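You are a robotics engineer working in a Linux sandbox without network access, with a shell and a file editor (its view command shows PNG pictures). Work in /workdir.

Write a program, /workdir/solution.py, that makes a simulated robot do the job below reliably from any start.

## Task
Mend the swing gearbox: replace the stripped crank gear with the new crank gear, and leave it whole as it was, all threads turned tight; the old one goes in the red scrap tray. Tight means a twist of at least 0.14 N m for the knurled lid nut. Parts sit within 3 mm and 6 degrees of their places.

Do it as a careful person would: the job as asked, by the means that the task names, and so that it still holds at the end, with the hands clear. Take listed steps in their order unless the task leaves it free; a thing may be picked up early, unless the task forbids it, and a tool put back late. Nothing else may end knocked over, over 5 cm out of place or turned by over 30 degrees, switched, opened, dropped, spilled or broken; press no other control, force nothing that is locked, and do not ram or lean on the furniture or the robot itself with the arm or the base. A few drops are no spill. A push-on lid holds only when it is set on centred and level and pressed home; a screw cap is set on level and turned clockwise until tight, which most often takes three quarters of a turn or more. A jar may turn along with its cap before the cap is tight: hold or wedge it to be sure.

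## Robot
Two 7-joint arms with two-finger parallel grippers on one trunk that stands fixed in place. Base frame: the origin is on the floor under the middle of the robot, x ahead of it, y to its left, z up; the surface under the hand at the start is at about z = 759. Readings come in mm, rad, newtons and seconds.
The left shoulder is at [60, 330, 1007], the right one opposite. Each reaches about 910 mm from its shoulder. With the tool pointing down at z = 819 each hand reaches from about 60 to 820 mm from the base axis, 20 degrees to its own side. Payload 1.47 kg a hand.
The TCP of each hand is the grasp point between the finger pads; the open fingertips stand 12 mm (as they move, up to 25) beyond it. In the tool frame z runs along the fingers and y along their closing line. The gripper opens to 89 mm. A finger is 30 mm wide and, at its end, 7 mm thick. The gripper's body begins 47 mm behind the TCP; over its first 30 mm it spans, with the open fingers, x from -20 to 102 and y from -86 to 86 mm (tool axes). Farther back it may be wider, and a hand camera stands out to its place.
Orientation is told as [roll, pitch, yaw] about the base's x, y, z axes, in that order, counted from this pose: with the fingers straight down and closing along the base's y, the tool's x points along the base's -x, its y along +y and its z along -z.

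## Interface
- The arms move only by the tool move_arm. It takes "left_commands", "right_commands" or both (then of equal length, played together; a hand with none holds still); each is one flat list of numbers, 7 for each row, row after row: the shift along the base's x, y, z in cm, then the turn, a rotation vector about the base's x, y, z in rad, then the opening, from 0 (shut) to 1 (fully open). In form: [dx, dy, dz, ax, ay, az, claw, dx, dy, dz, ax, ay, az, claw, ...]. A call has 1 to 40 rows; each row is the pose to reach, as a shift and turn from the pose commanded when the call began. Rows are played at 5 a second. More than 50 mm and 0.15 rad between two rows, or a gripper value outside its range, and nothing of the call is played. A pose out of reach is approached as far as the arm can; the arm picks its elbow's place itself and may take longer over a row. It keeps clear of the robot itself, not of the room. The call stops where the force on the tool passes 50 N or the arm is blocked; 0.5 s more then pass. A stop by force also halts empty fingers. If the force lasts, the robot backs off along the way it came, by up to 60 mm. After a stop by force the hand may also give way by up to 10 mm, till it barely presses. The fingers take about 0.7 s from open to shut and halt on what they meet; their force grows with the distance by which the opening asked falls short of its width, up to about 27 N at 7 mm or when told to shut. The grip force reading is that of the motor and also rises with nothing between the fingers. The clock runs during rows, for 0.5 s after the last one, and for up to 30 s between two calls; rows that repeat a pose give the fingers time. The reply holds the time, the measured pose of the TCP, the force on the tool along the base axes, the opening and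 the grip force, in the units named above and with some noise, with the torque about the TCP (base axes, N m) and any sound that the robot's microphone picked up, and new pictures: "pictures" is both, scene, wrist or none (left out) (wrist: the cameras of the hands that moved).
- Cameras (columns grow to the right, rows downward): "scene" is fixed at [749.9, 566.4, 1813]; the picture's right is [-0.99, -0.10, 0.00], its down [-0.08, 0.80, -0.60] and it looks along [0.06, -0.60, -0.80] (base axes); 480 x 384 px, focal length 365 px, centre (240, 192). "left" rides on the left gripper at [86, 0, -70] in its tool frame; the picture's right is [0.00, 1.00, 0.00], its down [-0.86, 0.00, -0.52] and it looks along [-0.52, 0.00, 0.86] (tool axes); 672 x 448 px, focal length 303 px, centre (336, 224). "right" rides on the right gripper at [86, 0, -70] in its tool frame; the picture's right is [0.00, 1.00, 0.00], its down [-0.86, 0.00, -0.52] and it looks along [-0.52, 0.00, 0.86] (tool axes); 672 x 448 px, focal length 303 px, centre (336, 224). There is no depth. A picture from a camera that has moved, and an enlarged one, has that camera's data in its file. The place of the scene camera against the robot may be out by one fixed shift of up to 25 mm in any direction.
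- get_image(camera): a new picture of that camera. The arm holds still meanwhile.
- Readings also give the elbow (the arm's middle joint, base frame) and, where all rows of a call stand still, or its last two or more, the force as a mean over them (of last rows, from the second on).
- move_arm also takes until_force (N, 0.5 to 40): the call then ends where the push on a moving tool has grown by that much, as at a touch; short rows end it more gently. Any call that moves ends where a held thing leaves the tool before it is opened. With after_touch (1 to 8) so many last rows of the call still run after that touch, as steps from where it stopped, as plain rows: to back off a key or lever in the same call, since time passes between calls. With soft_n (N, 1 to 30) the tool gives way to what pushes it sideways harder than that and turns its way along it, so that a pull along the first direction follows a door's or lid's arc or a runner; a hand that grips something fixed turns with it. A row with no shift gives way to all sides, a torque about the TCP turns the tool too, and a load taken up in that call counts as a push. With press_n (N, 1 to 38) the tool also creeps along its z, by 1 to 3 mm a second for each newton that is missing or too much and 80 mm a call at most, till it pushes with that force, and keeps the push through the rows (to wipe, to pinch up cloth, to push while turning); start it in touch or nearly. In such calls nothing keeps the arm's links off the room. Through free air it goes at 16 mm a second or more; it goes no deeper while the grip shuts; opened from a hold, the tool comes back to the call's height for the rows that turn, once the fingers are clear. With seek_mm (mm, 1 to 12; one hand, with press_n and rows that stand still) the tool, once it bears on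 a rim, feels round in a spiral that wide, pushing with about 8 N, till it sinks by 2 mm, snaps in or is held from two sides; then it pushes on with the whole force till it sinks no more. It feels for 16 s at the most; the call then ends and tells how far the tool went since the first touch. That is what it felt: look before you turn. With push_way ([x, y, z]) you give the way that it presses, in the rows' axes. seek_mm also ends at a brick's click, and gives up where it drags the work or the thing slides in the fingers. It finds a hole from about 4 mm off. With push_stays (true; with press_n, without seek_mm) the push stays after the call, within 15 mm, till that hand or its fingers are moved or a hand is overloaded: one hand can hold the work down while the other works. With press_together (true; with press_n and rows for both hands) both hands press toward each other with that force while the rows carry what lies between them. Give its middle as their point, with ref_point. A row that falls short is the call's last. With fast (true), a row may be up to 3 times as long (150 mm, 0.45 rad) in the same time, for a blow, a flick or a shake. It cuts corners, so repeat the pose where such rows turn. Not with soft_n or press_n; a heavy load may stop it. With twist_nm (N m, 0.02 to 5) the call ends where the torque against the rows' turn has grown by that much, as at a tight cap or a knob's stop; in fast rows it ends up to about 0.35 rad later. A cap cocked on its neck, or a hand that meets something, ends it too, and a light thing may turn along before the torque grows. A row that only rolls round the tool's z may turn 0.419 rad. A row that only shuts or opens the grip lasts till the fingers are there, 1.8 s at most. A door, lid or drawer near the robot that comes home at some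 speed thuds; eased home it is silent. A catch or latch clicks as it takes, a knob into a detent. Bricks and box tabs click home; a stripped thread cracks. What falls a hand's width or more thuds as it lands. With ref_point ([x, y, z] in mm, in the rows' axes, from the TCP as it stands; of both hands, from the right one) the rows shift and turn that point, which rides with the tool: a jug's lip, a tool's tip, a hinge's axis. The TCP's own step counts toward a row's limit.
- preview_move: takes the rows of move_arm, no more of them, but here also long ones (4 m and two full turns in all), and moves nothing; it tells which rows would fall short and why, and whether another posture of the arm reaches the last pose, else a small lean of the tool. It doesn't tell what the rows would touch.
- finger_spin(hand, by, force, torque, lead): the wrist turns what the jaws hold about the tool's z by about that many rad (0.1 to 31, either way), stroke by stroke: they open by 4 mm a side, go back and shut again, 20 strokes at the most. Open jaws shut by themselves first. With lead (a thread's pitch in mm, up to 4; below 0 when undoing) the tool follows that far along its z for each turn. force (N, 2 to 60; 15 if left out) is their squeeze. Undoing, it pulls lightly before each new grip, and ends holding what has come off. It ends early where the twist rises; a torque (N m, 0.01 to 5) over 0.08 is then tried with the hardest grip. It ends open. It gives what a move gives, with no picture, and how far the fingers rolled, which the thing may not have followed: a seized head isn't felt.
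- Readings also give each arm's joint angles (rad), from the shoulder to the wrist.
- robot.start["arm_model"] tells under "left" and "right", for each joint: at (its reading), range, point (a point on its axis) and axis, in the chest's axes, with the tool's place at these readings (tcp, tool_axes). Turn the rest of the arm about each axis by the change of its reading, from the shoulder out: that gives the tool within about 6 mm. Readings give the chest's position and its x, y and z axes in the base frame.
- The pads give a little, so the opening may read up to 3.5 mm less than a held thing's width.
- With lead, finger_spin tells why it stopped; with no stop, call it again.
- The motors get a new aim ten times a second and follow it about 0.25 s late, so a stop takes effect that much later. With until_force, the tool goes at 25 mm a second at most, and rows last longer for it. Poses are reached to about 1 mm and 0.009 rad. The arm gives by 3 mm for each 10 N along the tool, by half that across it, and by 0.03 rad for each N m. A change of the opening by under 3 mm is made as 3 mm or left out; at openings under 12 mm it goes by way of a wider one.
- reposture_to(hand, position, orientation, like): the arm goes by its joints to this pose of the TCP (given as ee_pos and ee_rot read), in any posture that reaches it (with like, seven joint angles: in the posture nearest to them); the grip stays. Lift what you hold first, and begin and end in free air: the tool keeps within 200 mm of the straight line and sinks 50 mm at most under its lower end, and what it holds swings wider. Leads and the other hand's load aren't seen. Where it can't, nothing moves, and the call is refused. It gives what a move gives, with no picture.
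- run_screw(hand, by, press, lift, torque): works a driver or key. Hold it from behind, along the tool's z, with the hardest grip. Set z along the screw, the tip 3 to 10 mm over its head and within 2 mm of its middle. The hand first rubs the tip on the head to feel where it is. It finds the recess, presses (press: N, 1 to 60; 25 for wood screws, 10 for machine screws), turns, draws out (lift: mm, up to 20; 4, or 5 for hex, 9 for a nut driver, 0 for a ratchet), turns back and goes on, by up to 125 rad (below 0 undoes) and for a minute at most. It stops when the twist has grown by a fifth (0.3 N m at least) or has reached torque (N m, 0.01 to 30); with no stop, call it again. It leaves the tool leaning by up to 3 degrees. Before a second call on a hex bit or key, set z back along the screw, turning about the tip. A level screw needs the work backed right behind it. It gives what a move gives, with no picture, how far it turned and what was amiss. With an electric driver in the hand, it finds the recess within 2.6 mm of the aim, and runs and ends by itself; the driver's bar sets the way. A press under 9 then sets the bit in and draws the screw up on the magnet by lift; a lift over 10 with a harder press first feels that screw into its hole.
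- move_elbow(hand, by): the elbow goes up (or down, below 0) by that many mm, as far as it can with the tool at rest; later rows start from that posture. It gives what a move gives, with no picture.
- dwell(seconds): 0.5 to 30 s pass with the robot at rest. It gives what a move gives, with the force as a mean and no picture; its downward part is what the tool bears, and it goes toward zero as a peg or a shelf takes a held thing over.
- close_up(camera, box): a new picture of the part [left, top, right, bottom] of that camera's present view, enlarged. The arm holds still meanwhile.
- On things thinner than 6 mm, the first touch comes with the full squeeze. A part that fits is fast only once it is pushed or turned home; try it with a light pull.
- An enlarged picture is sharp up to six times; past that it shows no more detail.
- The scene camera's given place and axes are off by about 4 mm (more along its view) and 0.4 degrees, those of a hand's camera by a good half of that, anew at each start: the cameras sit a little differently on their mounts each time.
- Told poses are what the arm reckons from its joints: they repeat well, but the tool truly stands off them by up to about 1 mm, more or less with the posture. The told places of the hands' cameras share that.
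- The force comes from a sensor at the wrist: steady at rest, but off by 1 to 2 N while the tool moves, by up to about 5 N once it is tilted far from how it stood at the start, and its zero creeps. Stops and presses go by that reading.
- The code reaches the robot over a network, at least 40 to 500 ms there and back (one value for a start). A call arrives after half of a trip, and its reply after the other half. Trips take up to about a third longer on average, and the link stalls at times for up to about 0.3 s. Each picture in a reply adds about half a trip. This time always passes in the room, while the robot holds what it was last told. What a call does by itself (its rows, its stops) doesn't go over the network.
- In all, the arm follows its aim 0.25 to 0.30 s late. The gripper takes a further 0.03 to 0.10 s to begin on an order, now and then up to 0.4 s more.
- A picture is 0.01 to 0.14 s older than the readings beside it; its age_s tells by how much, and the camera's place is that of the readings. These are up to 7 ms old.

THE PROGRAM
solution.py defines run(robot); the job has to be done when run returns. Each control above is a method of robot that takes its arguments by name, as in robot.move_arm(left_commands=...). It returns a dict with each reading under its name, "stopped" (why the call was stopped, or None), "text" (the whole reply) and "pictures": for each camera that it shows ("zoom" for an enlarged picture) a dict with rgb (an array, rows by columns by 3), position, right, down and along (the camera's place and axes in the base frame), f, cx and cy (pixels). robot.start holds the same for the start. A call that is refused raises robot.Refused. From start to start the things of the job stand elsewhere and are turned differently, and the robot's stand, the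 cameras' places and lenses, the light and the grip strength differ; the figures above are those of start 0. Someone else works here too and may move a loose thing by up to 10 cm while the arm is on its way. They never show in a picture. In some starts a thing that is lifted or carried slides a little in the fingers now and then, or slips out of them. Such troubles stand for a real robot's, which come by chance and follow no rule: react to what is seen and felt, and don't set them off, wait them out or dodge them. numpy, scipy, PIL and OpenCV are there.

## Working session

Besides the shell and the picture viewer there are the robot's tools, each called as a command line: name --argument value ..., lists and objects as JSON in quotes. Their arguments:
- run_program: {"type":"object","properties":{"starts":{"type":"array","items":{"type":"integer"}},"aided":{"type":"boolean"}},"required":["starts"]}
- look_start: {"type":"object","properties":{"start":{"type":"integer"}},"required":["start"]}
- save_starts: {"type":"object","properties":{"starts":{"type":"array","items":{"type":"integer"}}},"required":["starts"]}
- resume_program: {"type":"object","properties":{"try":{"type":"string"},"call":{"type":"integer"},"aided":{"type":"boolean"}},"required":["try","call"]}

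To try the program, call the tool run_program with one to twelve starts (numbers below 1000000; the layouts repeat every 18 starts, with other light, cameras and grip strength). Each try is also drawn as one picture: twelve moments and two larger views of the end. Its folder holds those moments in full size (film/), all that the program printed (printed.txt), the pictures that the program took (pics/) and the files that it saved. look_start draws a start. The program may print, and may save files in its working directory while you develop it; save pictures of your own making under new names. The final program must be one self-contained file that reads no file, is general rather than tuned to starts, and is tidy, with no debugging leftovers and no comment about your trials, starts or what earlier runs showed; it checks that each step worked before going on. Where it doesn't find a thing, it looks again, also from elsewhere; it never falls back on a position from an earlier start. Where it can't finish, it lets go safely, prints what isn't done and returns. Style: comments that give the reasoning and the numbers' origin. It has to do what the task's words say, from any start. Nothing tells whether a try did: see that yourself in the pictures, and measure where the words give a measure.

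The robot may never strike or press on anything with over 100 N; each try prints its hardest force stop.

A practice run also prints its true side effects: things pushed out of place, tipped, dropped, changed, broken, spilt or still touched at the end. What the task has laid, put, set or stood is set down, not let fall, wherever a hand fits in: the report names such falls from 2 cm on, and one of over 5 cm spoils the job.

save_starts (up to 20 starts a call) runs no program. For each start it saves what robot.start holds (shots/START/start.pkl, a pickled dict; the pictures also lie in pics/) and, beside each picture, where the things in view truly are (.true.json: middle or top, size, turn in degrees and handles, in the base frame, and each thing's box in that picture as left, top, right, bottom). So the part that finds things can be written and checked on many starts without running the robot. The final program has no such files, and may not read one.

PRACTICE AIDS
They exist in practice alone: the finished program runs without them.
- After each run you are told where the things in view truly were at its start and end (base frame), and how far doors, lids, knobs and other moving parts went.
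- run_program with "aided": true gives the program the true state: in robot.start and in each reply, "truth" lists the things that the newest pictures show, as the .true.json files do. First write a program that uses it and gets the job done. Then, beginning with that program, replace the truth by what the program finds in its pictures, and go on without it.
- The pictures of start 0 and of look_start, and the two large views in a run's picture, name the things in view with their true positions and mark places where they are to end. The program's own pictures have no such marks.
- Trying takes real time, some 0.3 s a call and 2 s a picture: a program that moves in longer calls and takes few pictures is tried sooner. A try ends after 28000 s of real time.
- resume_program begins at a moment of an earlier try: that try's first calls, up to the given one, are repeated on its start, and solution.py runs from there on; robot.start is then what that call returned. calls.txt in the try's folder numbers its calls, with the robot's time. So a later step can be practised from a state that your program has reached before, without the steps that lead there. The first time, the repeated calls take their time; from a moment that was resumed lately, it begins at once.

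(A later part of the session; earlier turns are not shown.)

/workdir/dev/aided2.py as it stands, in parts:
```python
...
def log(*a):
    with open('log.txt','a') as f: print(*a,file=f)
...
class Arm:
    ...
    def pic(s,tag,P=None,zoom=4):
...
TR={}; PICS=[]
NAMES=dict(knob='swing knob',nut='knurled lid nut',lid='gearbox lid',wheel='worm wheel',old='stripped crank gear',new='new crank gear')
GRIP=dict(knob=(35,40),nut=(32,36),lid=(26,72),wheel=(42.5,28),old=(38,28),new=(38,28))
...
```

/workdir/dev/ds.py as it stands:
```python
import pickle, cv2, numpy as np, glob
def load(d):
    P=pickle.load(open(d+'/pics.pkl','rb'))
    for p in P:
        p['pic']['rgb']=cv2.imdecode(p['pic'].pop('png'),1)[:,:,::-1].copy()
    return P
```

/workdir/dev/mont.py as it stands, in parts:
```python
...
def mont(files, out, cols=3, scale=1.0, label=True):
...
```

View /workdir/v/a.png

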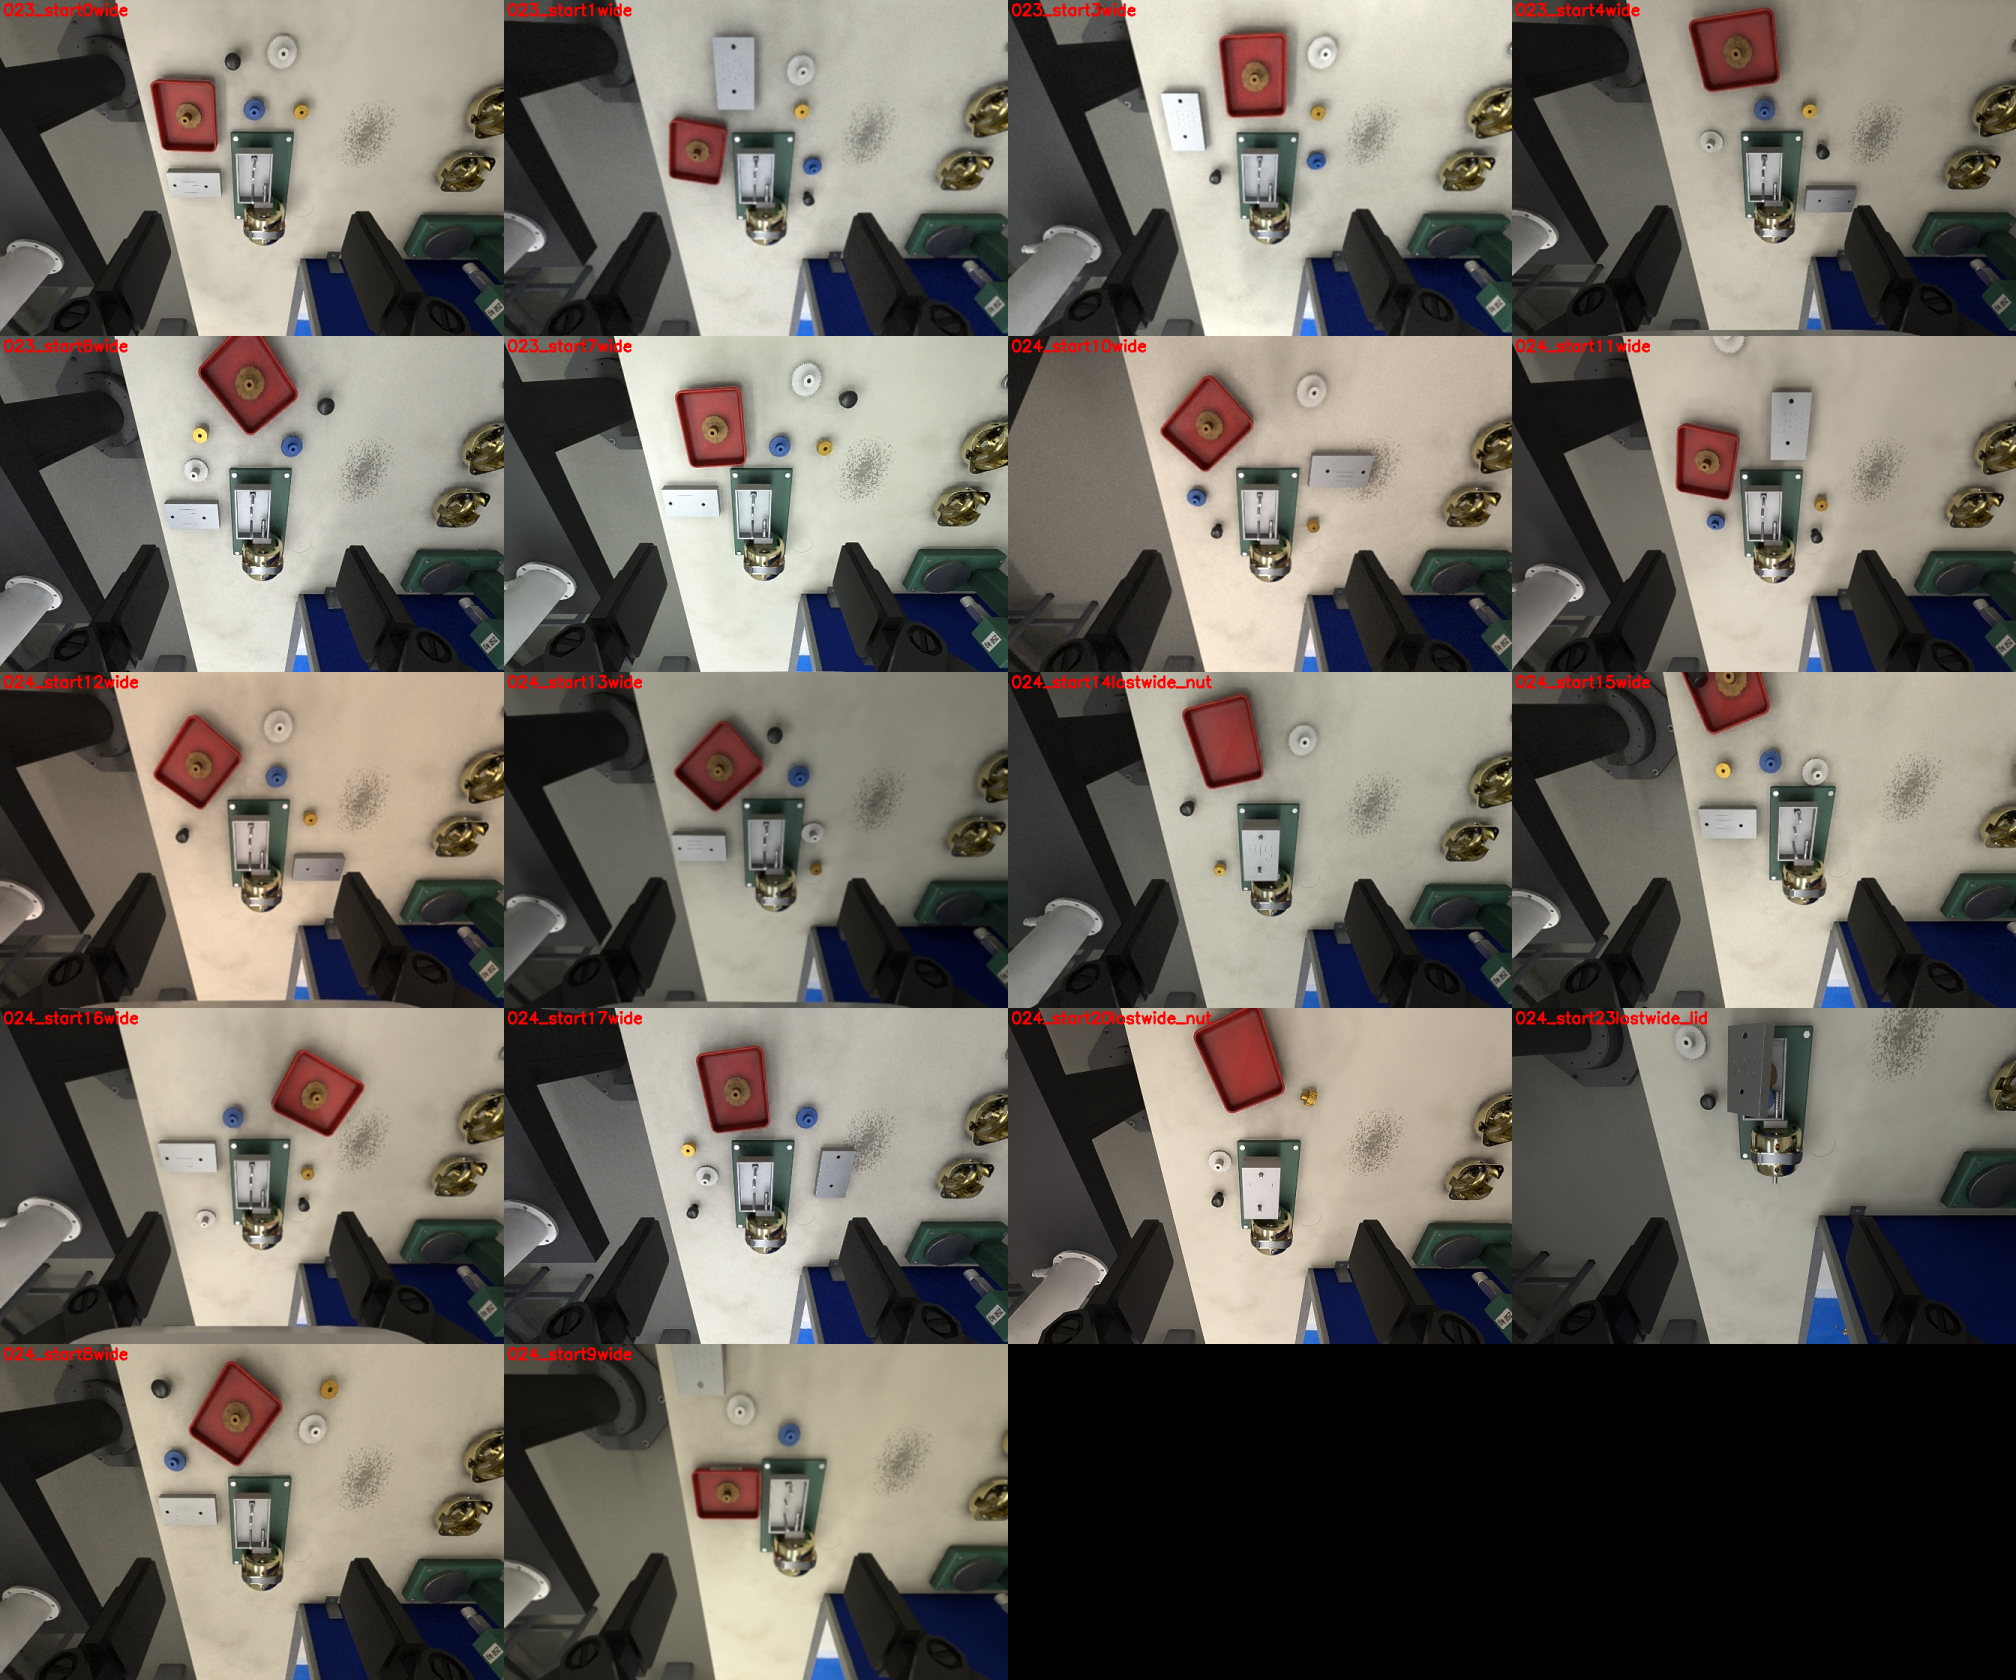

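```bash
cd /workdir && cat > /tmp/m.py <<'E'
import sys; sys.path.insert(0,'dev')
from ds import *; from mont import mont
from scipy.spatial.transform import Rotation as Rot
P=load('runs/023_start7')
print([(p['tag'],p['width']) for p in P][:30]); print({k:v for k,v in P[3]['pic'].items() if k!='rgb'})
def side(p,x,s=0.14):
    T=Rot.from_euler('xyz',p['rot']).as_matrix()@np.diag([-1.,1,-1]); q=p['pic']
    y,z=np.meshgrid(np.arange(-10,90,s),np.arange(35,-55,-s))
    W=p['pos']+np.stack([np.full(y.size,x),y.ravel(),z.ravel()],1)@T.T
    d=W-q['position']; zz=d@np.array(q['along'])
    a=q['cx']+q['f']*(d@np.array(q['right']))/zz; b=q['cy']+q['f']*(d@np.array(q['down']))/zz
    im=cv2.remap(q['rgb'][:,:,::-1].copy(),(a.reshape(y.shape)-.5).astype('f4'),(b.reshape(y.shape)-.5).astype('f4'),cv2.INTER_CUBIC)
    im=(255*(im/255.)**.5).astype('u1')
    for k in range(0,90,10): cv2.line(im,(int((k+10)/s),0),(int((k+10)/s),999),(255,255,0),1)
    for k in range(-50,35,10): cv2.line(im,(0,int((35-k)/s)),(999,int((35-k)/s)),(255,255,0) if k else (0,0,255),1)
    cv2.putText(im,'%s %.1f x=%d'%(p['tag'],p['width'],x),(4,20),0,0.7,(0,0,255),2)
    return im
g=lambda t:[p for p in P if p['tag']==t][0]
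mont([side(g(t),15) for t in ('survey','near_lid','carry_lid','near_knob','tray','carry_nut')],'v/a.png',3,0.9)
E
python /tmp/m.py
```

```text
[('survey', 88.8), ('survey', 88.8), ('calib', 88.8), ('calib', 88.8), ('calib', 88.8), ('look_knob', 88.8), ('near_knob', 39.9), ('grip_knob', 21.9), ('carry_knob', 21.9), ('down_knob', 21.9), ('look_nut', 88.8), ('near_nut', 35.7), ('grip_nut', 21.3), ('carry_nut', 21.3), ('down_nut', 21.3), ('look_lid', 88.8), ('near_lid', 71.7), ('grip_lid', 56.1), ('carry_lid', 56.1), ('down_lid', 56.1), ('look_wheel', 88.8), ('near_wheel', 27.6), ('grip_wheel', 12.9), ('carry_wheel', 12.9), ('down_wheel', 12.9), ('look_old', 88.8), ('near_old', 27.6), ('grip_old', 12.9), ('tray', 12.9), ('carry_old', 12.9)]
{'position': array([645.9, -83. , 980. ]), 'right': array([ 3.0e-04, -1.0e+00, -2.3e-03]), 'down': array([-0.8552, -0.0014,  0.5185]), 'along': array([-0.5185,  0.0019, -0.8552]), 'f': 606.3, 'cx': 302.0, 'cy': 234.0, 'age_s': 0.028}
```

View /workdir/v/a.png

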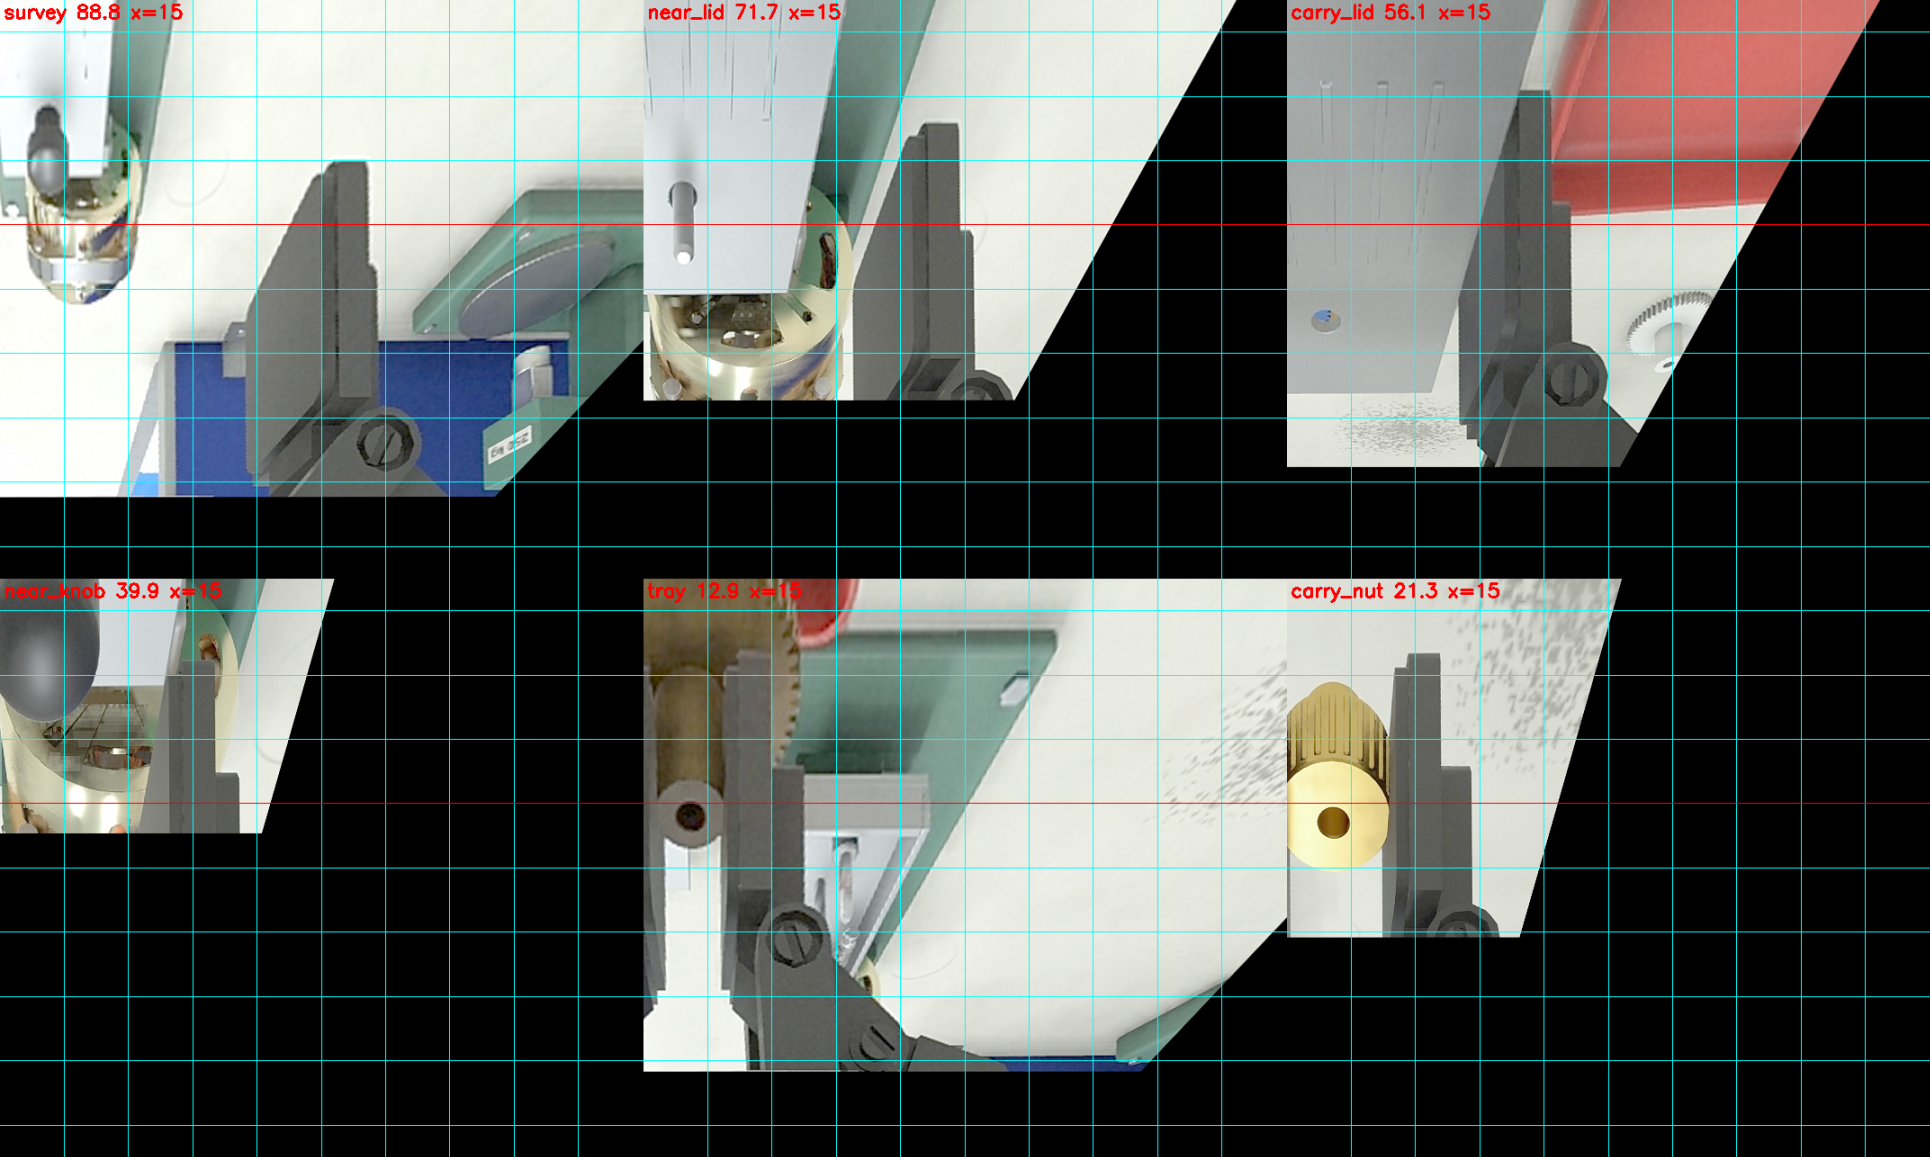

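```bash
cd /workdir && cat > dev/vis.py <<'E'
import numpy as np, cv2
from scipy.spatial.transform import Rotation as Rot
PI=np.pi
UP=np.array([0.,0,1])
def unit(v): return v/np.maximum(np.linalg.norm(v,axis=-1,keepdims=True),1e-9)
def turn(v): return Rot.from_rotvec(v).as_matrix()
class Pose:
    def __init__(s,p,R=np.eye(3)): s.p,s.R=np.array(p,float),R
    def __call__(s,q): return np.asarray(q,float)@s.R.T+s.p
    def local(s,q): return (np.asarray(q,float)-s.p)@s.R
    def __mul__(s,o): return Pose(s(o.p),s.R@o.R)
    def inv(s): return Pose(-s.p@s.R,s.R.T)
    @property
    def tilt(s): return np.arccos(np.clip(s.R[2,2],-1,1))
def tip(w): return np.interp(w,[0,12,30,40,56,66,89],[24.3,25.3,25.1,24.1,22,19.8,12.3])
def finger_boxes(w):
    h,t=w/2,tip(w)
    return np.array([[[-11,h,t-50],[11,h+7,t]],[[-11,h,t-50],[11,h+12,t-18]],[[-15,h,t-58],[15,h+18,t-39]],[[-15,h,-60],[15,h+40,t-52]]])
class View:
    def __init__(s,pic,tool=None,width=None,shift=np.zeros(3)):
        s.rgb=pic['rgb']; s.tool,s.width=tool,width
        s.eye=np.array(pic['position'],float)+(0 if tool is None else tool.R@shift)
        s.axes=np.array([pic['right'],pic['down'],pic['along']],float)
        s.f=pic['f']; s.c=np.array([pic['cx'],pic['cy']])-0.5; s.maps={}
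    def project(s,P):
        q=(P-s.eye)@s.axes.T
        return s.c+s.f*q[...,:2]/np.maximum(q[...,2:],1)
    def sample(s,im,px):
        m=px.astype(np.float32).reshape(-1,px.shape[-2],2)
        return cv2.remap(im,m,None,cv2.INTER_LINEAR).reshape(px.shape[:-1]+im.shape[2:])
    def sees(s,P,margin=1.0):
        px=s.project(P); h,w=s.rgb.shape[:2]
        ok=(px>2).all(-1)&(px<[w-3,h-3]).all(-1)
        if s.width is None: return ok
        e=s.tool.local(s.eye); d=s.tool.local(P)-e; d=d*np.where(d[...,1:2]<0,[1,-1,1],1)+1e-6
        for lo,hi in finger_boxes(s.width):
            a,b=(lo-margin-e)/d,(hi+margin-e)/d
            ok&=np.minimum(a,b).max(-1)>np.minimum(np.maximum(a,b).min(-1),1)
        return ok
    def edges(s,sigma):
        k=max(0,round(2*np.log2(max(sigma,.1))))
        if k not in s.maps:
            sg=2**(k/2); L=np.log(s.rgb.astype(np.float32)+12)@np.array([[.33,1.4,-.8],[.34,-1.4,-.8],[.33,0,1.6]],np.float32)
            L=cv2.GaussianBlur(L,(0,0),sg); gx,gy=(cv2.Sobel(L,-1,*d)*(sg/8) for d in ((1,0),(0,1)))
            xx,yy,xy=(gx*gx).sum(2),(gy*gy).sum(2),(gx*gy).sum(2)
            e=.5*(xx+yy)+.5*cv2.GaussianBlur(xx+yy,(0,0),2.5*sg)+TAU**2
            s.maps[k]=np.dstack([xx-yy,2*xy])/e[...,None]
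        return s.maps[k]
TAU=0.015
def circle(r,z,step,c=(0,0)):
    a=np.linspace(0,2*PI,max(10,int(2*PI*r/step)),endpoint=False); x,y=np.cos(a),np.sin(a)
    return np.stack([c[0]+r*x,c[1]+r*y,z+0*x],1),np.stack([-y,x,0*x],1)
def line(a,b,step):
    a,b=np.array(a,float),np.array(b,float); n=max(1,int(np.linalg.norm(b-a)/step)); t=(np.arange(n)[:,None]+.5)/n
    return a+t*(b-a),np.tile(unit(b-a),(n,1))
class Round:
    step=1.2
    def __init__(s,profile,rims,teeth=None):
        s.profile=np.array(profile,float); s.rims=rims; s.teeth=teeth; s.height=s.profile[-1,1]; s.radius=s.profile[:,0].max()
    def inside(s,q):
        return np.hypot(q[...,0],q[...,1])<np.interp(q[...,2],s.profile[:,1]+1e-4*np.arange(len(s.profile)),s.profile[:,0],0,0)-.15
    def curves(s,eye):
        out=[circle(r,z,s.step*(1 if r>4 else .6))+(r,) for r,z in s.rims]
        er,ea=np.hypot(*eye[:2]),np.arctan2(eye[1],eye[0])
        for (r0,z0),(r1,z1) in zip(s.profile,s.profile[1:]):
            if z1>z0:
                c=(r0-(r1-r0)/(z1-z0)*(z0-eye[2]))/max(er,1e-6)
                if abs(c)<1:
                    for a in ea+np.arccos(c)*np.array([-1,1]):
                        x,y=np.cos(a),np.sin(a); out.append(line([r0*x,r0*y,z0],[r1*x,r1*y,z1],s.step)+(r0,))
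        return [(P,T,np.full(len(P),s.teeth is not None and r==s.teeth)) for P,T,r in out]
class Box:
    step=3.
    def __init__(s,size,holes=()):
        s.size=np.array(size,float); s.holes=holes; s.height=size[2]; s.radius=np.hypot(*size[:2])/2
    def inside(s,q): return (np.abs(q-[0,0,s.height/2])<s.size/2-.15).all(-1)
    def curves(s,eye):
        c=s.size*np.array([[.5,.5,0],[-.5,.5,0],[-.5,-.5,0],[.5,-.5,0]]); h=s.height*UP
        out=[line(a,b,s.step) for p,q in zip(c,np.roll(c,1,0)) for a,b in ((p,q),(p+h,q+h),(p,p+h))]
        out+=[circle(r,s.height,1.5,(u,v)) for u,v,r in s.holes]
        return [(P,T,np.zeros(len(P),bool)) for P,T in out]
def outline(shape,pose,view):
    e=pose.local(view.eye); P,T,rough=(np.concatenate(x) for x in zip(*shape.curves(e)))
    ray=P[:,None]+unit(e-P)[:,None]*np.geomspace(.6,2*shape.radius+shape.height,24)[:,None]
    k=~shape.inside(ray).any(1); P,T=pose(P[k]),T[k]@pose.R.T; rough=rough[k]
    k=view.sees(P,.3); P,T,rough=P[k],T[k],rough[k]
    t=view.project(P+.1*T)-view.project(P); a=2*np.arctan2(t[:,1],t[:,0])
    return P,-np.stack([np.cos(a),np.sin(a)],1),rough
def match(view,P,N,rough,blur):
    """P: (n,k,3) -> summed response (n,)"""
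    px=view.project(P); per=view.f/np.linalg.norm(P[0].mean(0)-view.eye); tot=0
    for k,b in ((~rough,blur),(rough,max(blur,.8))):
        if k.any(): tot=tot+(view.sample(view.edges(b*per),px[:,k])*N[k]).sum((1,2))
    return tot
def fit(shapes,pose,views,spread,frame=None,blurs=(1.2,.6,.3,.18),n=300,weight=60):
    """spread: sigma of (x,y,z,rx,ry,rz) in frame's axes. shapes: [(shape, pose relative)]"""
    F=np.eye(3) if frame is None else frame; spread=np.array(spread,float); free=spread>0; m=free.sum()
    mid=pose(shapes[0][1](UP*shapes[0][0].height/2)); rng=np.random.default_rng(0)
    def moves(x):
        d=np.zeros((len(x),6)); d[:,free]=x*spread[free]
        R=turn(d[:,3:]@F.T); return R,mid+d[:,:3]@F.T-R@mid
    x=np.zeros(m); C=np.eye(m)*1.5; size=np.array([1,1,1]+[.7*shapes[0][0].radius+5]*3)[free]*spread[free]
    for i,blur in enumerate(blurs):
        R,t=moves(x[None]); now=Pose(t[0],R[0]); data=[]
        for v in views:
            P,N,r=(np.concatenate(a) for a in zip(*[outline(s,now*pose*q,v) for s,q in shapes]))
            if len(P): data.append((v,now.local(P),N,r))
        count=sum(len(d[1]) for d in data)
        if count<20: return pose,0.
        C=C+np.diag(np.minimum(blur/size,1)**2)
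        for j in range(5):
            X=x+rng.standard_normal((n*(4 if i==j==0 else 1),m))@np.linalg.cholesky(C).T; X[0]=x
            R,t=moves(X)
            sc=sum(match(v,P@R.transpose(0,2,1)+t[:,None],N,r,blur) for v,P,N,r in data)/count
            best=np.argsort(-(weight*sc-.5*(X**2).sum(1)))[:max(n//12,3*m)]; w=np.log(len(best)+1)-np.log(np.arange(len(best))+1); w/=w.sum()
            D=X[best]-x; C=(D.T*w)@D+1e-9*np.eye(m); x=w@X[best]
    R,t=moves(x[None]); return Pose(t[0],R[0])*pose,float(sc[best[0]])
def gear(): return Round([(18.2,0),(18.2,6),(6.5,6),(6.5,26)],[(18.2,0),(18.2,6),(6.5,26),(2.9,26),(2.9,0)],18.2)
SH=dict(
 knob=Round([(6,0),(6,10),(11,10),(11,22),(10.5,24.2),(9,26.3),(7,27.5),(5,28)],[(6,0),(11,10)]),
 nut=Round([(5.5,0),(5.5,8),(10.5,8),(10.5,20)],[(5.5,0),(10.5,8),(10.5,20),(2.9,20),(2.9,0)]),
 wheel=Round([(6,0),(6,9),(14.2,9),(14.2,15),(6.5,15),(6.5,26)],[(6,0),(14.2,9),(14.2,15),(6.5,26),(2.9,26),(2.9,0)],14.2),
 old=gear(),new=gear(),lid=Box([96,56,16],[(-37,0,3.2),(21,-2,3.2)]))
E
cat > dev/dv.py <<'E'
import sys; sys.path.insert(0,'dev')
from ds import *; from mont import mont
from vis import *
np.set_printoptions(suppress=True,precision=2,linewidth=200)
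NAMES=dict(knob='swing knob',nut='knurled lid nut',lid='gearbox lid',wheel='worm wheel',old='stripped crank gear',new='new crank gear')
I=Pose([0,0,0])
def tool(p): return Pose(p['pos'],Rot.from_euler('xyz',p['rot']).as_matrix()@np.diag([-1.,1,-1]))
def view(p,shift=np.zeros(3)): return View(p['pic'],tool(p),p['width'],shift)
def truth(p,n):
    o=[o for o in p['truth'] if o['name']==NAMES[n]]
    if not o: return None
    o=o[0]; return Pose(np.array(o['centre'])-[0,0,SH[n].height/2],turn([0,0,np.radians(o['yaw'])]))
def draw(v,shapes,pose,tag='',gam=.6):
    im=(255*(v.rgb[:,:,::-1]/255.)**gam).astype('u1').copy()
    for s,q in shapes:
        P,N,r=outline(s,pose*q,v)
        for x in v.project(P): cv2.circle(im,(int(round(x[0]*16)),int(round(x[1]*16))),18,(0,0,255),-1,cv2.LINE_AA,4)
    cv2.putText(im,tag,(4,22),0,0.7,(255,0,255),2); return im
RUNS=sorted(glob.glob('runs/02[34]_*'))
E
cat > /tmp/m.py <<'E'
import sys; sys.path.insert(0,'dev')
from dv import *
import time
cal={}
for d in RUNS:
    P=load(d); C=[p for p in P if p['tag']=='calib']; L=truth(C[0],'lid'); t=time.time()
    A=[];b=[]; sc=[]
    for p in C:
        q,s=fit([(SH['lid'],I)],L,[view(p)],[3,3,3,0,0,.02]); sc.append(s)
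        A.append(np.hstack([-tool(p).R,np.eye(3)[:,:2]])); b.append(q.p-L.p)
    A=np.vstack(A); b=np.hstack(b); x=np.linalg.lstsq(A,b,rcond=None)[0]
    cal[d]=x[:3]; print(d[5:],p['side'][0],'shift',x[:3],'arm',x[3:],'res',np.abs(A@x-b).max().round(2),np.array(sc),round(time.time()-t,1))
pickle.dump(cal,open('dev/cal.pkl','wb'))
E
python /tmp/m.py
```

```text
023_start0 l shift [ 1.15 -2.24  1.4 ] arm [-1.28 -0.52] res 0.67 [0.88 0.84 0.92] 0.5
023_start1 r shift [ 0.34 -0.63  1.07] arm [ 0.08 -0.18] res 0.23 [0.76 0.84 0.88] 0.5
023_start3 l shift [ 2.91 -0.36 -2.69] arm [-0.6   0.61] res 0.78 [0.83 0.75 0.87] 0.4
023_start4 r shift [ 1.29 -0.69 -3.5 ] arm [-0.81 -1.15] res 5.31 [0.61 0.81 0.91] 0.5
023_start6 l shift [ 1.76 -0.35 -1.02] arm [-1.26 -1.13] res 1.42 [0.95 0.8  0.92] 0.5
023_start7 l shift [ 1.9   3.59 -3.27] arm [-1.03 -0.5 ] res 0.94 [0.91 0.8  0.89] 0.5
024_start10 r shift [0.78 1.08 1.94] arm [0.52 0.67] res 0.54 [0.78 0.83 0.84] 0.5
024_start11 r shift [0.15 0.55 3.14] arm [-0.15 -1.07] res 2.93 [0.64 0.89 0.93] 0.5
024_start12 r shift [-3.36  0.1  -1.7 ] arm [-0.61 -0.94] res 4.82 [0.57 0.79 0.88] 0.5
024_start13 r shift [ 0.48 -2.12 -4.13] arm [ 0.53 -1.34] res 3.69 [0.56 0.81 0.82] 0.5
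024_start14 l shift [ 1.5  -0.87 -1.56] arm [-0.76  0.24] res 1.3 [0.87 0.79 0.88] 0.5
024_start15 r shift [ 0.17 -0.41 -3.01] arm [-0.18 -0.68] res 0.48 [0.7  0.8  0.91] 0.5
024_start16 r shift [ 2.15 -0.09 -6.95] arm [ 0.17 -2.04] res 3.77 [0.67 0.84 0.88] 0.5
024_start17 r shift [-0.57 -0.07  1.2 ] arm [-0.41 -2.  ] res 3.73 [0.6  0.88 0.89] 0.5
024_start20 l shift [-0.84 -0.68  3.81] arm [ 0.29 -1.12] res 1.42 [0.89 0.86 0.9 ] 0.5
024_start23 l shift [ 1.75  1.16 -0.86] arm [-0.7   0.29] res 1.42 [0.91 0.84 0.9 ] 0.5
024_start8 l shift [ 0.07 -0.5   3.8 ] arm [-0.81 -0.29] res 1.4 [0.86 0.75 0.88] 0.4
024_start9 r shift [ 1.32 -2.44 -2.01] arm [-0.02 -0.27] res 0.32 [0.77 0.88 0.96] 0.4
```

```bash
cd /workdir && cat > /tmp/m.py <<'E'
import sys; sys.path.insert(0,'dev')
from dv import *
ims=[]
for d in ('runs/023_start4','runs/024_start8'):
    P=load(d); C=[p for p in P if p['tag']=='calib']; L=truth(C[0],'lid')
    for p in C:
        v=view(p);q,s=fit([(SH['lid'],I)],L,[v],[3,3,3,0,0,.02]); ims.append(draw(v,[(SH['lid'],I)],q,str(q.p-L.p),1))
mont(ims,'v/a.png',3,1)
E
python /tmp/m.py
```

```text
(no output)
```

View /workdir/v/a.png

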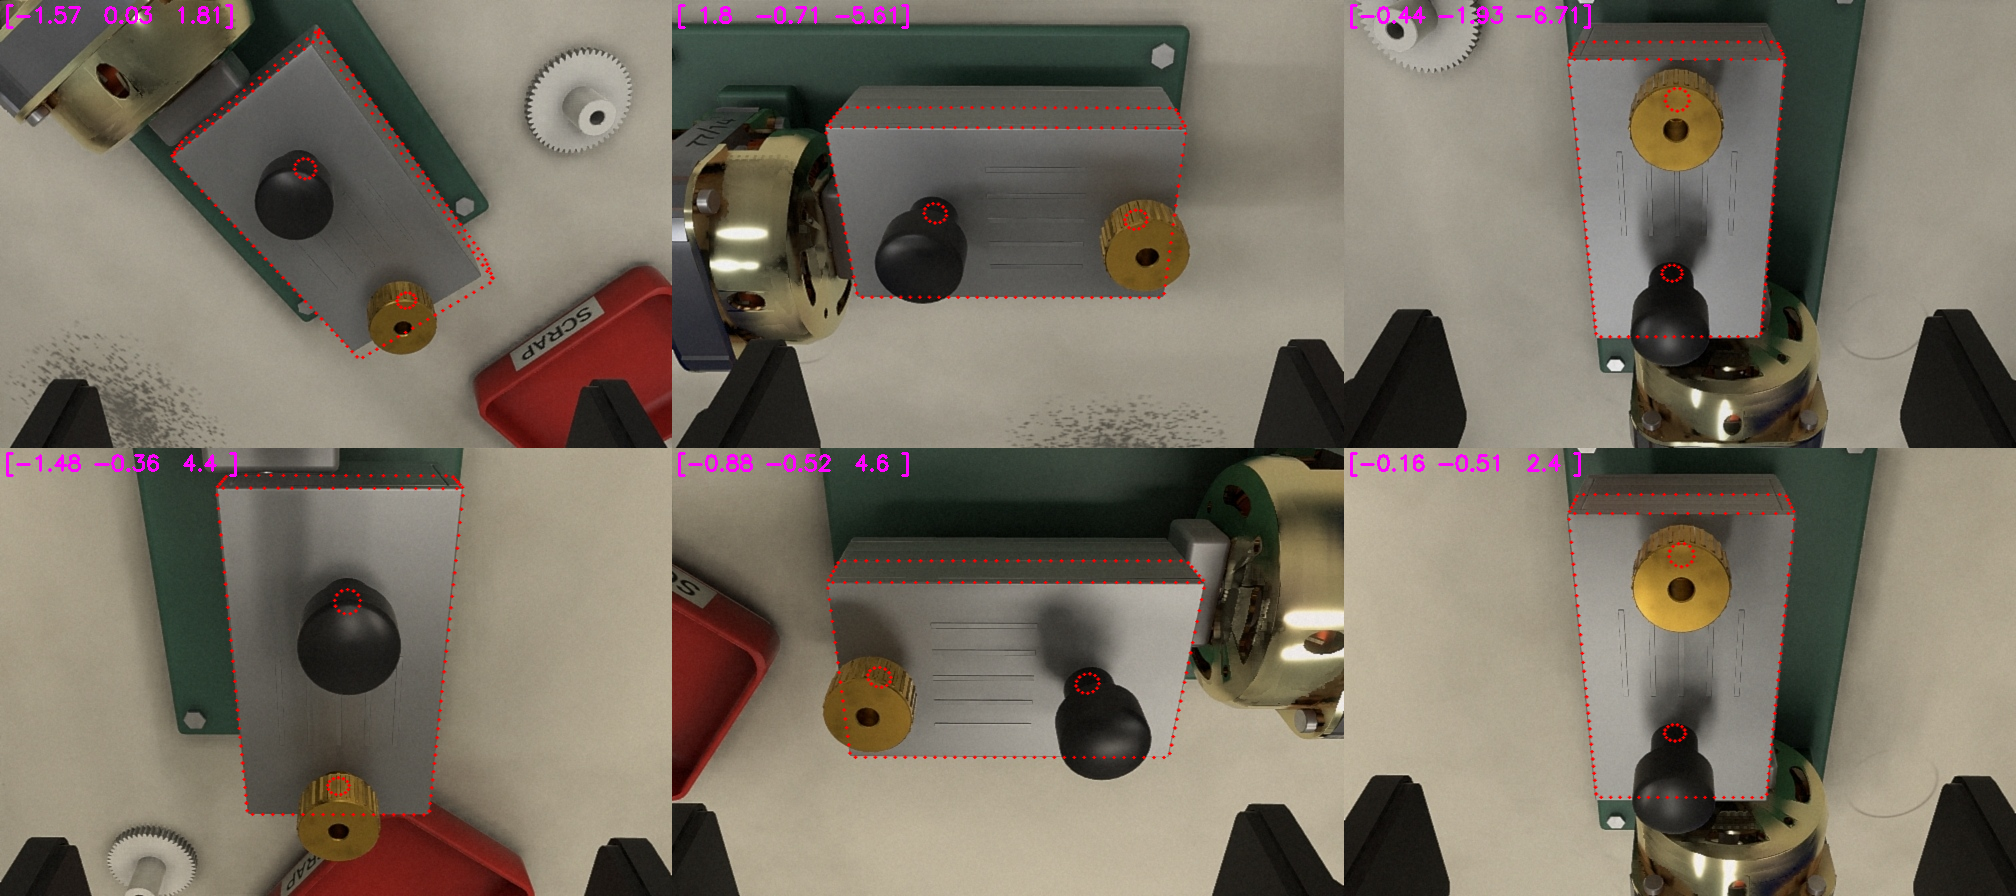

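```bash
cd /workdir && cat > /tmp/m.py <<'E'
import sys; sys.path.insert(0,'dev')
from dv import *
cal=pickle.load(open('dev/cal.pkl','rb'))
ims=[]
for d in ('runs/024_start10','runs/023_start0'):
    P=load(d); C=[p for p in P if p['tag'] in('survey','wide') and p['width']>88]
    im=np.max([p['pic']['rgb'] for p in C],0); p=C[0]; v=view(p,cal[d]); T=tool(p)
    for sg in (-1,1):
        x0=90 if sg<0 else 430; k=5
        J=cv2.resize((255*(im[270:448,x0:x0+160,::-1]/255.)**.5).astype('u1'),None,fx=k,fy=k,interpolation=cv2.INTER_CUBIC)
        h=44.4;t=12.3
        for a,b in (((11,h+7,t),(11,h+7,t-18)),((11,h+7,t),(11,h+2,t)),((11,h,t-1),(-11,h,t-1)),((-11,h,t-1),(-11,h,t-38)),((8,h+12,t-18),(8,h+12,t-38))):
            for x in v.project(T(line(a,b,1.5)[0]*[1,sg,1])): cv2.circle(J,(int((x[0]-x0+.5)*k),int((x[1]-270+.5)*k)),2,(0,0,255),-1)
        ims.append(J)
mont(ims,'v/a.png',4,0.62)
E
python /tmp/m.py
```

```text
(no output)
```

View /workdir/v/a.png

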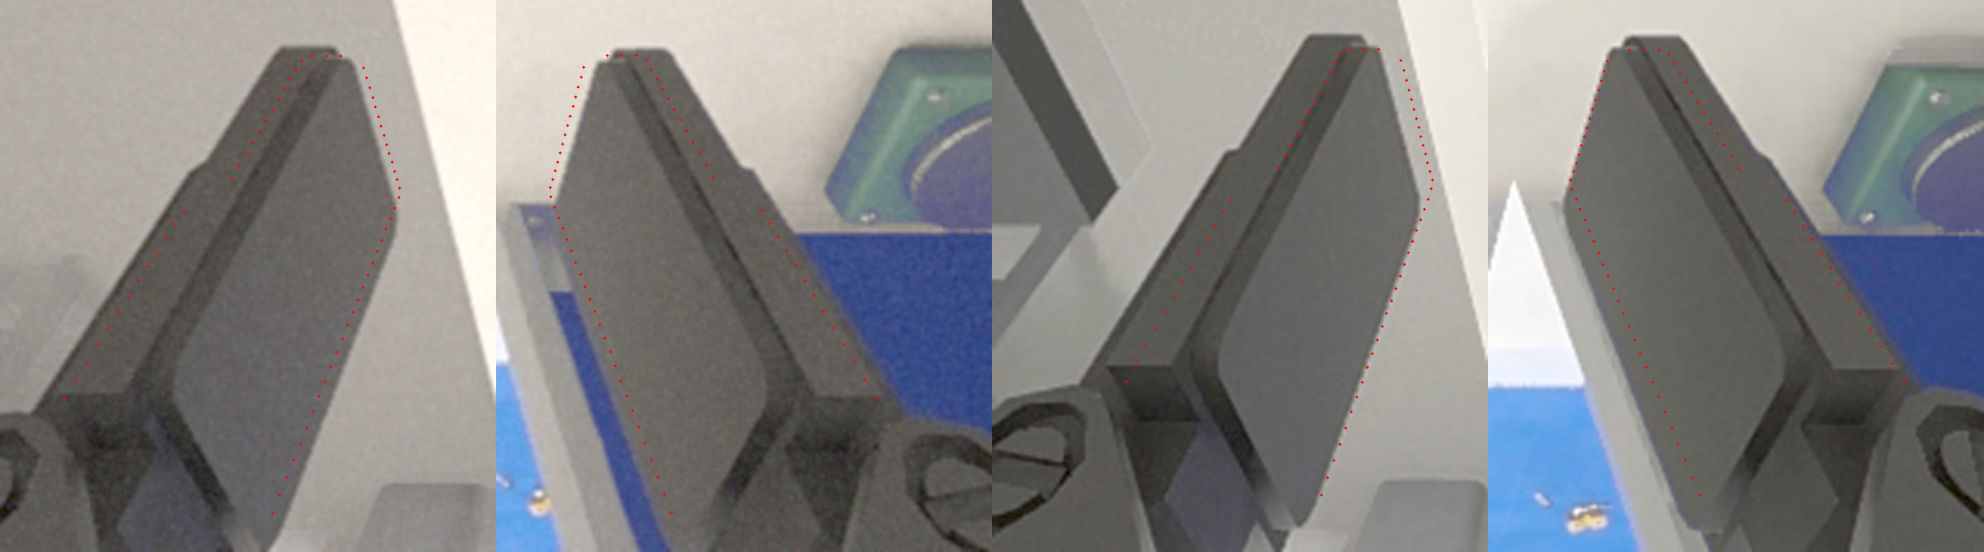

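```bash
cd /workdir && cat > /tmp/f.py <<'E'
import sys; sys.path.insert(0,'dev')
from dv import *
from scipy.optimize import minimize
class Jaws:
    radius=55;height=0
    def __init__(s,g): s.g=g
    def inside(s,q): return np.zeros(q.shape[:-1],bool)
    def curves(s,eye):
        y1,t,t3,b,y2=s.g; h=44.4
        E=(((13,y1,t-1),(13,y1,t-16)),((13,y1-.7,t),(13,y1-5,t)),((9,h,t3),(-10,h,t3)),((-b,h,t-4),(-b,h,t-34)),((10,y2,t-19),(10,y2,t-38)))
        return [(P*m,T*m,np.zeros(len(P),bool)) for m in ([1,1,1],[1,-1,1]) for P,T in (line(a,c,st) for (a,c),st in zip(E,(1,.4,2,2,2)))]
data=[]
for d in RUNS:
    P=load(d); C=[p for p in P if p['tag'] in('survey','wide') and p['width']>88]
    p=dict(C[0]); p['pic']=dict(p['pic'],rgb=np.max([p['pic']['rgb'] for p in C],0)); data.append((d,p,[q for q in P if q['tag']=='calib']))
g=np.array([52.,11.5,10.5,14.5,57])
def shifts(g,spread=[3,3,4,0,0,0]):
    out=[]
    for d,p,_ in data:
        T=tool(p); v=View(p['pic']); q,s=fit([(Jaws(g),I)],T,[v],spread,T.R,blurs=(2,1.2,.6,.35)); out.append((-T.local(q.p),s))
    return out
def refit(g,S,blurs):
    V=[(View(p['pic'],tool(p),None,s),tool(p)) for (d,p,_),(s,_) in zip(data,S)]
    for blur in blurs:
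        def f(g):
            t=0
            for v,T in V:
                P,N,r=outline(Jaws(g),T,v); t-=match(v,P[None],N,r,blur)[0]/len(P)
            return t/len(V)
        r=minimize(f,g,method='Nelder-Mead',options=dict(initial_simplex=np.vstack([g,g+np.eye(5)*blur]),xatol=.02,fatol=1e-4)); g=r.x
    return g,r.fun
cal=pickle.load(open('dev/cal.pkl','rb'))
S=[(cal[d],0) for d,_,_ in data]; g,f=refit(g,S,(2,1)); print(g,f)
for it in range(4):
    S=shifts(g); g,f=refit(g,S,(.6,.35)); 
    res=[]
    for (d,p,C),(s,sc) in zip(data,S):
        L=truth(C[0],'lid'); r=[]
        for c in C:
            q,k=fit([(SH['lid'],I)],L,[view(c,s)],[1.5,1.5,1.5,0,0,.01],blurs=(.8,.5,.3,.2)); r.append((q.p-L.p)@tool(c).R)
        A=np.vstack([np.hstack([-np.eye(3),tool(c).R.T[:,:2]]) for c in C]); x=np.linalg.lstsq(A,np.hstack(r),rcond=None)[0]; res.append(x[:3])
        if it==3: print(d[5:],p['side'][0],s,round(sc,2),'extra',x[:3],'arm',x[3:],'z',np.array(r)[:,2])
    m=np.median(res,0); print('g',g,f,'gauge',m,'sd',np.std(res,0))
    if it<3: g,f=refit(g,[(s+m*[1,0,1],0) for s,_ in S],(1,.6,.35))
pickle.dump({d:s for (d,_,_),(s,_) in zip(data,S)},open('dev/cal2.pkl','wb'))
E
time python /tmp/f.py
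```

```text
[53.53 12.31 10.02 13.7  56.97] -1.1887092473537606
g [53.58 12.33  9.82 14.04 56.91] -1.3695439690625548 gauge [ 0.06 -0.26 -0.24] sd [0.62 0.56 0.51]
g [53.62 12.15  9.52 13.96 56.92] -1.3708726483506983 gauge [ 0.03 -0.23 -0.05] sd [0.63 0.56 0.42]
g [53.64 12.14  9.49 13.94 56.95] -1.370903421002953 gauge [ 0.02 -0.23 -0.  ] sd [0.63 0.56 0.42]
023_start0 l [ 0.78 -0.93  1.46] 1.41 extra [ 0.33 -1.32  0.04] arm [-1.27 -0.49] z [-0.61  0.18  0.33]
023_start1 r [ 0.37 -0.82  1.67] 1.31 extra [-0.05  0.16 -0.54] arm [ 0.07 -0.16] z [0.34 0.57 0.7 ]
023_start3 l [ 2.16  0.17 -3.1 ] 1.33 extra [ 0.76 -0.53  0.33] arm [-0.6   0.62] z [-1.02 -0.27  0.3 ]
023_start4 r [ 2.38 -0.01 -5.15] 1.36 extra [-0.6   0.69 -0.99] arm [ 0.18 -0.1 ] z [0.87 0.52 1.59]
023_start6 l [ 2.32  0.81 -1.02] 1.44 extra [-0.56 -1.16 -0.01] arm [-1.26 -1.13] z [-0.98 -0.4   1.4 ]
023_start7 l [ 2.19  3.44 -2.49] 1.42 extra [-0.3   0.16 -0.75] arm [-1.03 -0.49] z [-0.07  0.64  1.66]
024_start10 r [1.17 1.16 2.17] 1.36 extra [-0.4  -0.08 -0.19] arm [0.52 0.67] z [ 0.64 -0.33  0.25]
024_start11 r [1.01 1.28 1.63] 1.39 extra [0.3  0.08 0.08] arm [-0.05  0.35] z [-0.12 -0.25  0.13]
024_start12 r [-2.46  0.7  -4.52] 1.3 extra [-0.5   0.8   0.23] arm [0.44 0.06] z [ 0.03 -0.61 -0.11]
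024_start13 r [ 1.8  -0.34 -4.94] 1.27 extra [ 0.12 -0.81 -1.  ] arm [0.68 0.36] z [0.87 0.86 1.27]
024_start14 l [ 0.41  0.03 -1.06] 1.39 extra [ 1.07 -0.91 -0.47] arm [-0.76  0.25] z [-0.4   0.11  1.7 ]
024_start15 r [ 0.05 -0.16 -3.32] 1.4 extra [ 0.13 -0.24  0.25] arm [-0.16 -0.66] z [-0.5  -0.43  0.17]
024_start16 r [ 4.61  1.04 -9.03] 1.36 extra [-1.01 -0.21  0.16] arm [ 0.26 -0.37] z [-0.58 -0.11  0.21]
024_start17 r [ 0.57  1.07 -0.55] 1.39 extra [-0.06 -0.2   0.18] arm [-0.11 -0.58] z [-0.74 -0.69  0.88]
024_start20 l [-0.91 -0.33  3.86] 1.37 extra [ 0.06 -0.36 -0.01] arm [ 0.29 -1.11] z [-0.68 -0.67  1.38]
024_start23 l [ 0.1   1.44 -0.21] 1.4 extra [ 1.62 -0.31 -0.52] arm [-0.72  0.31] z [-0.6   0.43  1.74]
024_start8 l [-0.22  0.22  3.9 ] 1.42 extra [ 0.2  -0.81  0.24] arm [-0.8  -0.16] z [-0.5  -0.73  0.51]
024_start9 r [ 1.92 -2.56 -2.06] 1.36 extra [-0.57  0.13 -0.  ] arm [-0.03 -0.27] z [-0.32  0.14  0.19]
g [53.65 12.16  9.48 13.93 56.96] -1.3708228744653654 gauge [ 0.01 -0.22 -0.  ] sd [0.63 0.56 0.42]
real	1m7.430s
user	1m6.868s
sys	0m0.655s
```

```bash
cd /workdir && cat >> dev/dv.py <<'E'
CAL=pickle.load(open('dev/cal2.pkl','rb'))
def crop(im,v,pose,r=30,size=480):
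    c=v.project(pose([0,0,12])); h=r*v.f/np.linalg.norm(pose.p-v.eye); k=size/2/h
    return cv2.warpAffine(im,np.array([[k,0,size/2-k*c[0]],[0,k,size/2-k*c[1]]]),(size,size),flags=cv2.INTER_CUBIC)
E
cat > /tmp/m.py <<'E'
import sys; sys.path.insert(0,'dev')
from dv import *
ims=[]
d='runs/024_start8'; P=load(d)
for n in ('knob','nut','wheel','old','new'):
    for tag,i in (('near',-1),('carry',-1),('check',0)):
        L=[p for p in P if p['tag']==tag+'_'+n] or [p for p in P if p['tag']=='down_'+n]
        p=L[i]; v=view(p,CAL[d]); t=truth(p,n); q,s=fit([(SH[n],I)],t,[v],[1.5,1.5,.5,0,0,0],blurs=(.8,.5,.3,.2))
        im=crop(draw(v,[(SH[n],I)],q),v,q,24 if n in('old','new') else 20,400); cv2.putText(im,'%s %s %.2f'%(p['tag'],(q.p-t.p).round(1),s),(4,22),0,0.6,(255,0,255),2); ims.append(im)
mont([ims[3*i+j] for j in range(3) for i in range(5)],'v/a.png',5,1)
E
python /tmp/m.py
```

```text
(no output)
```

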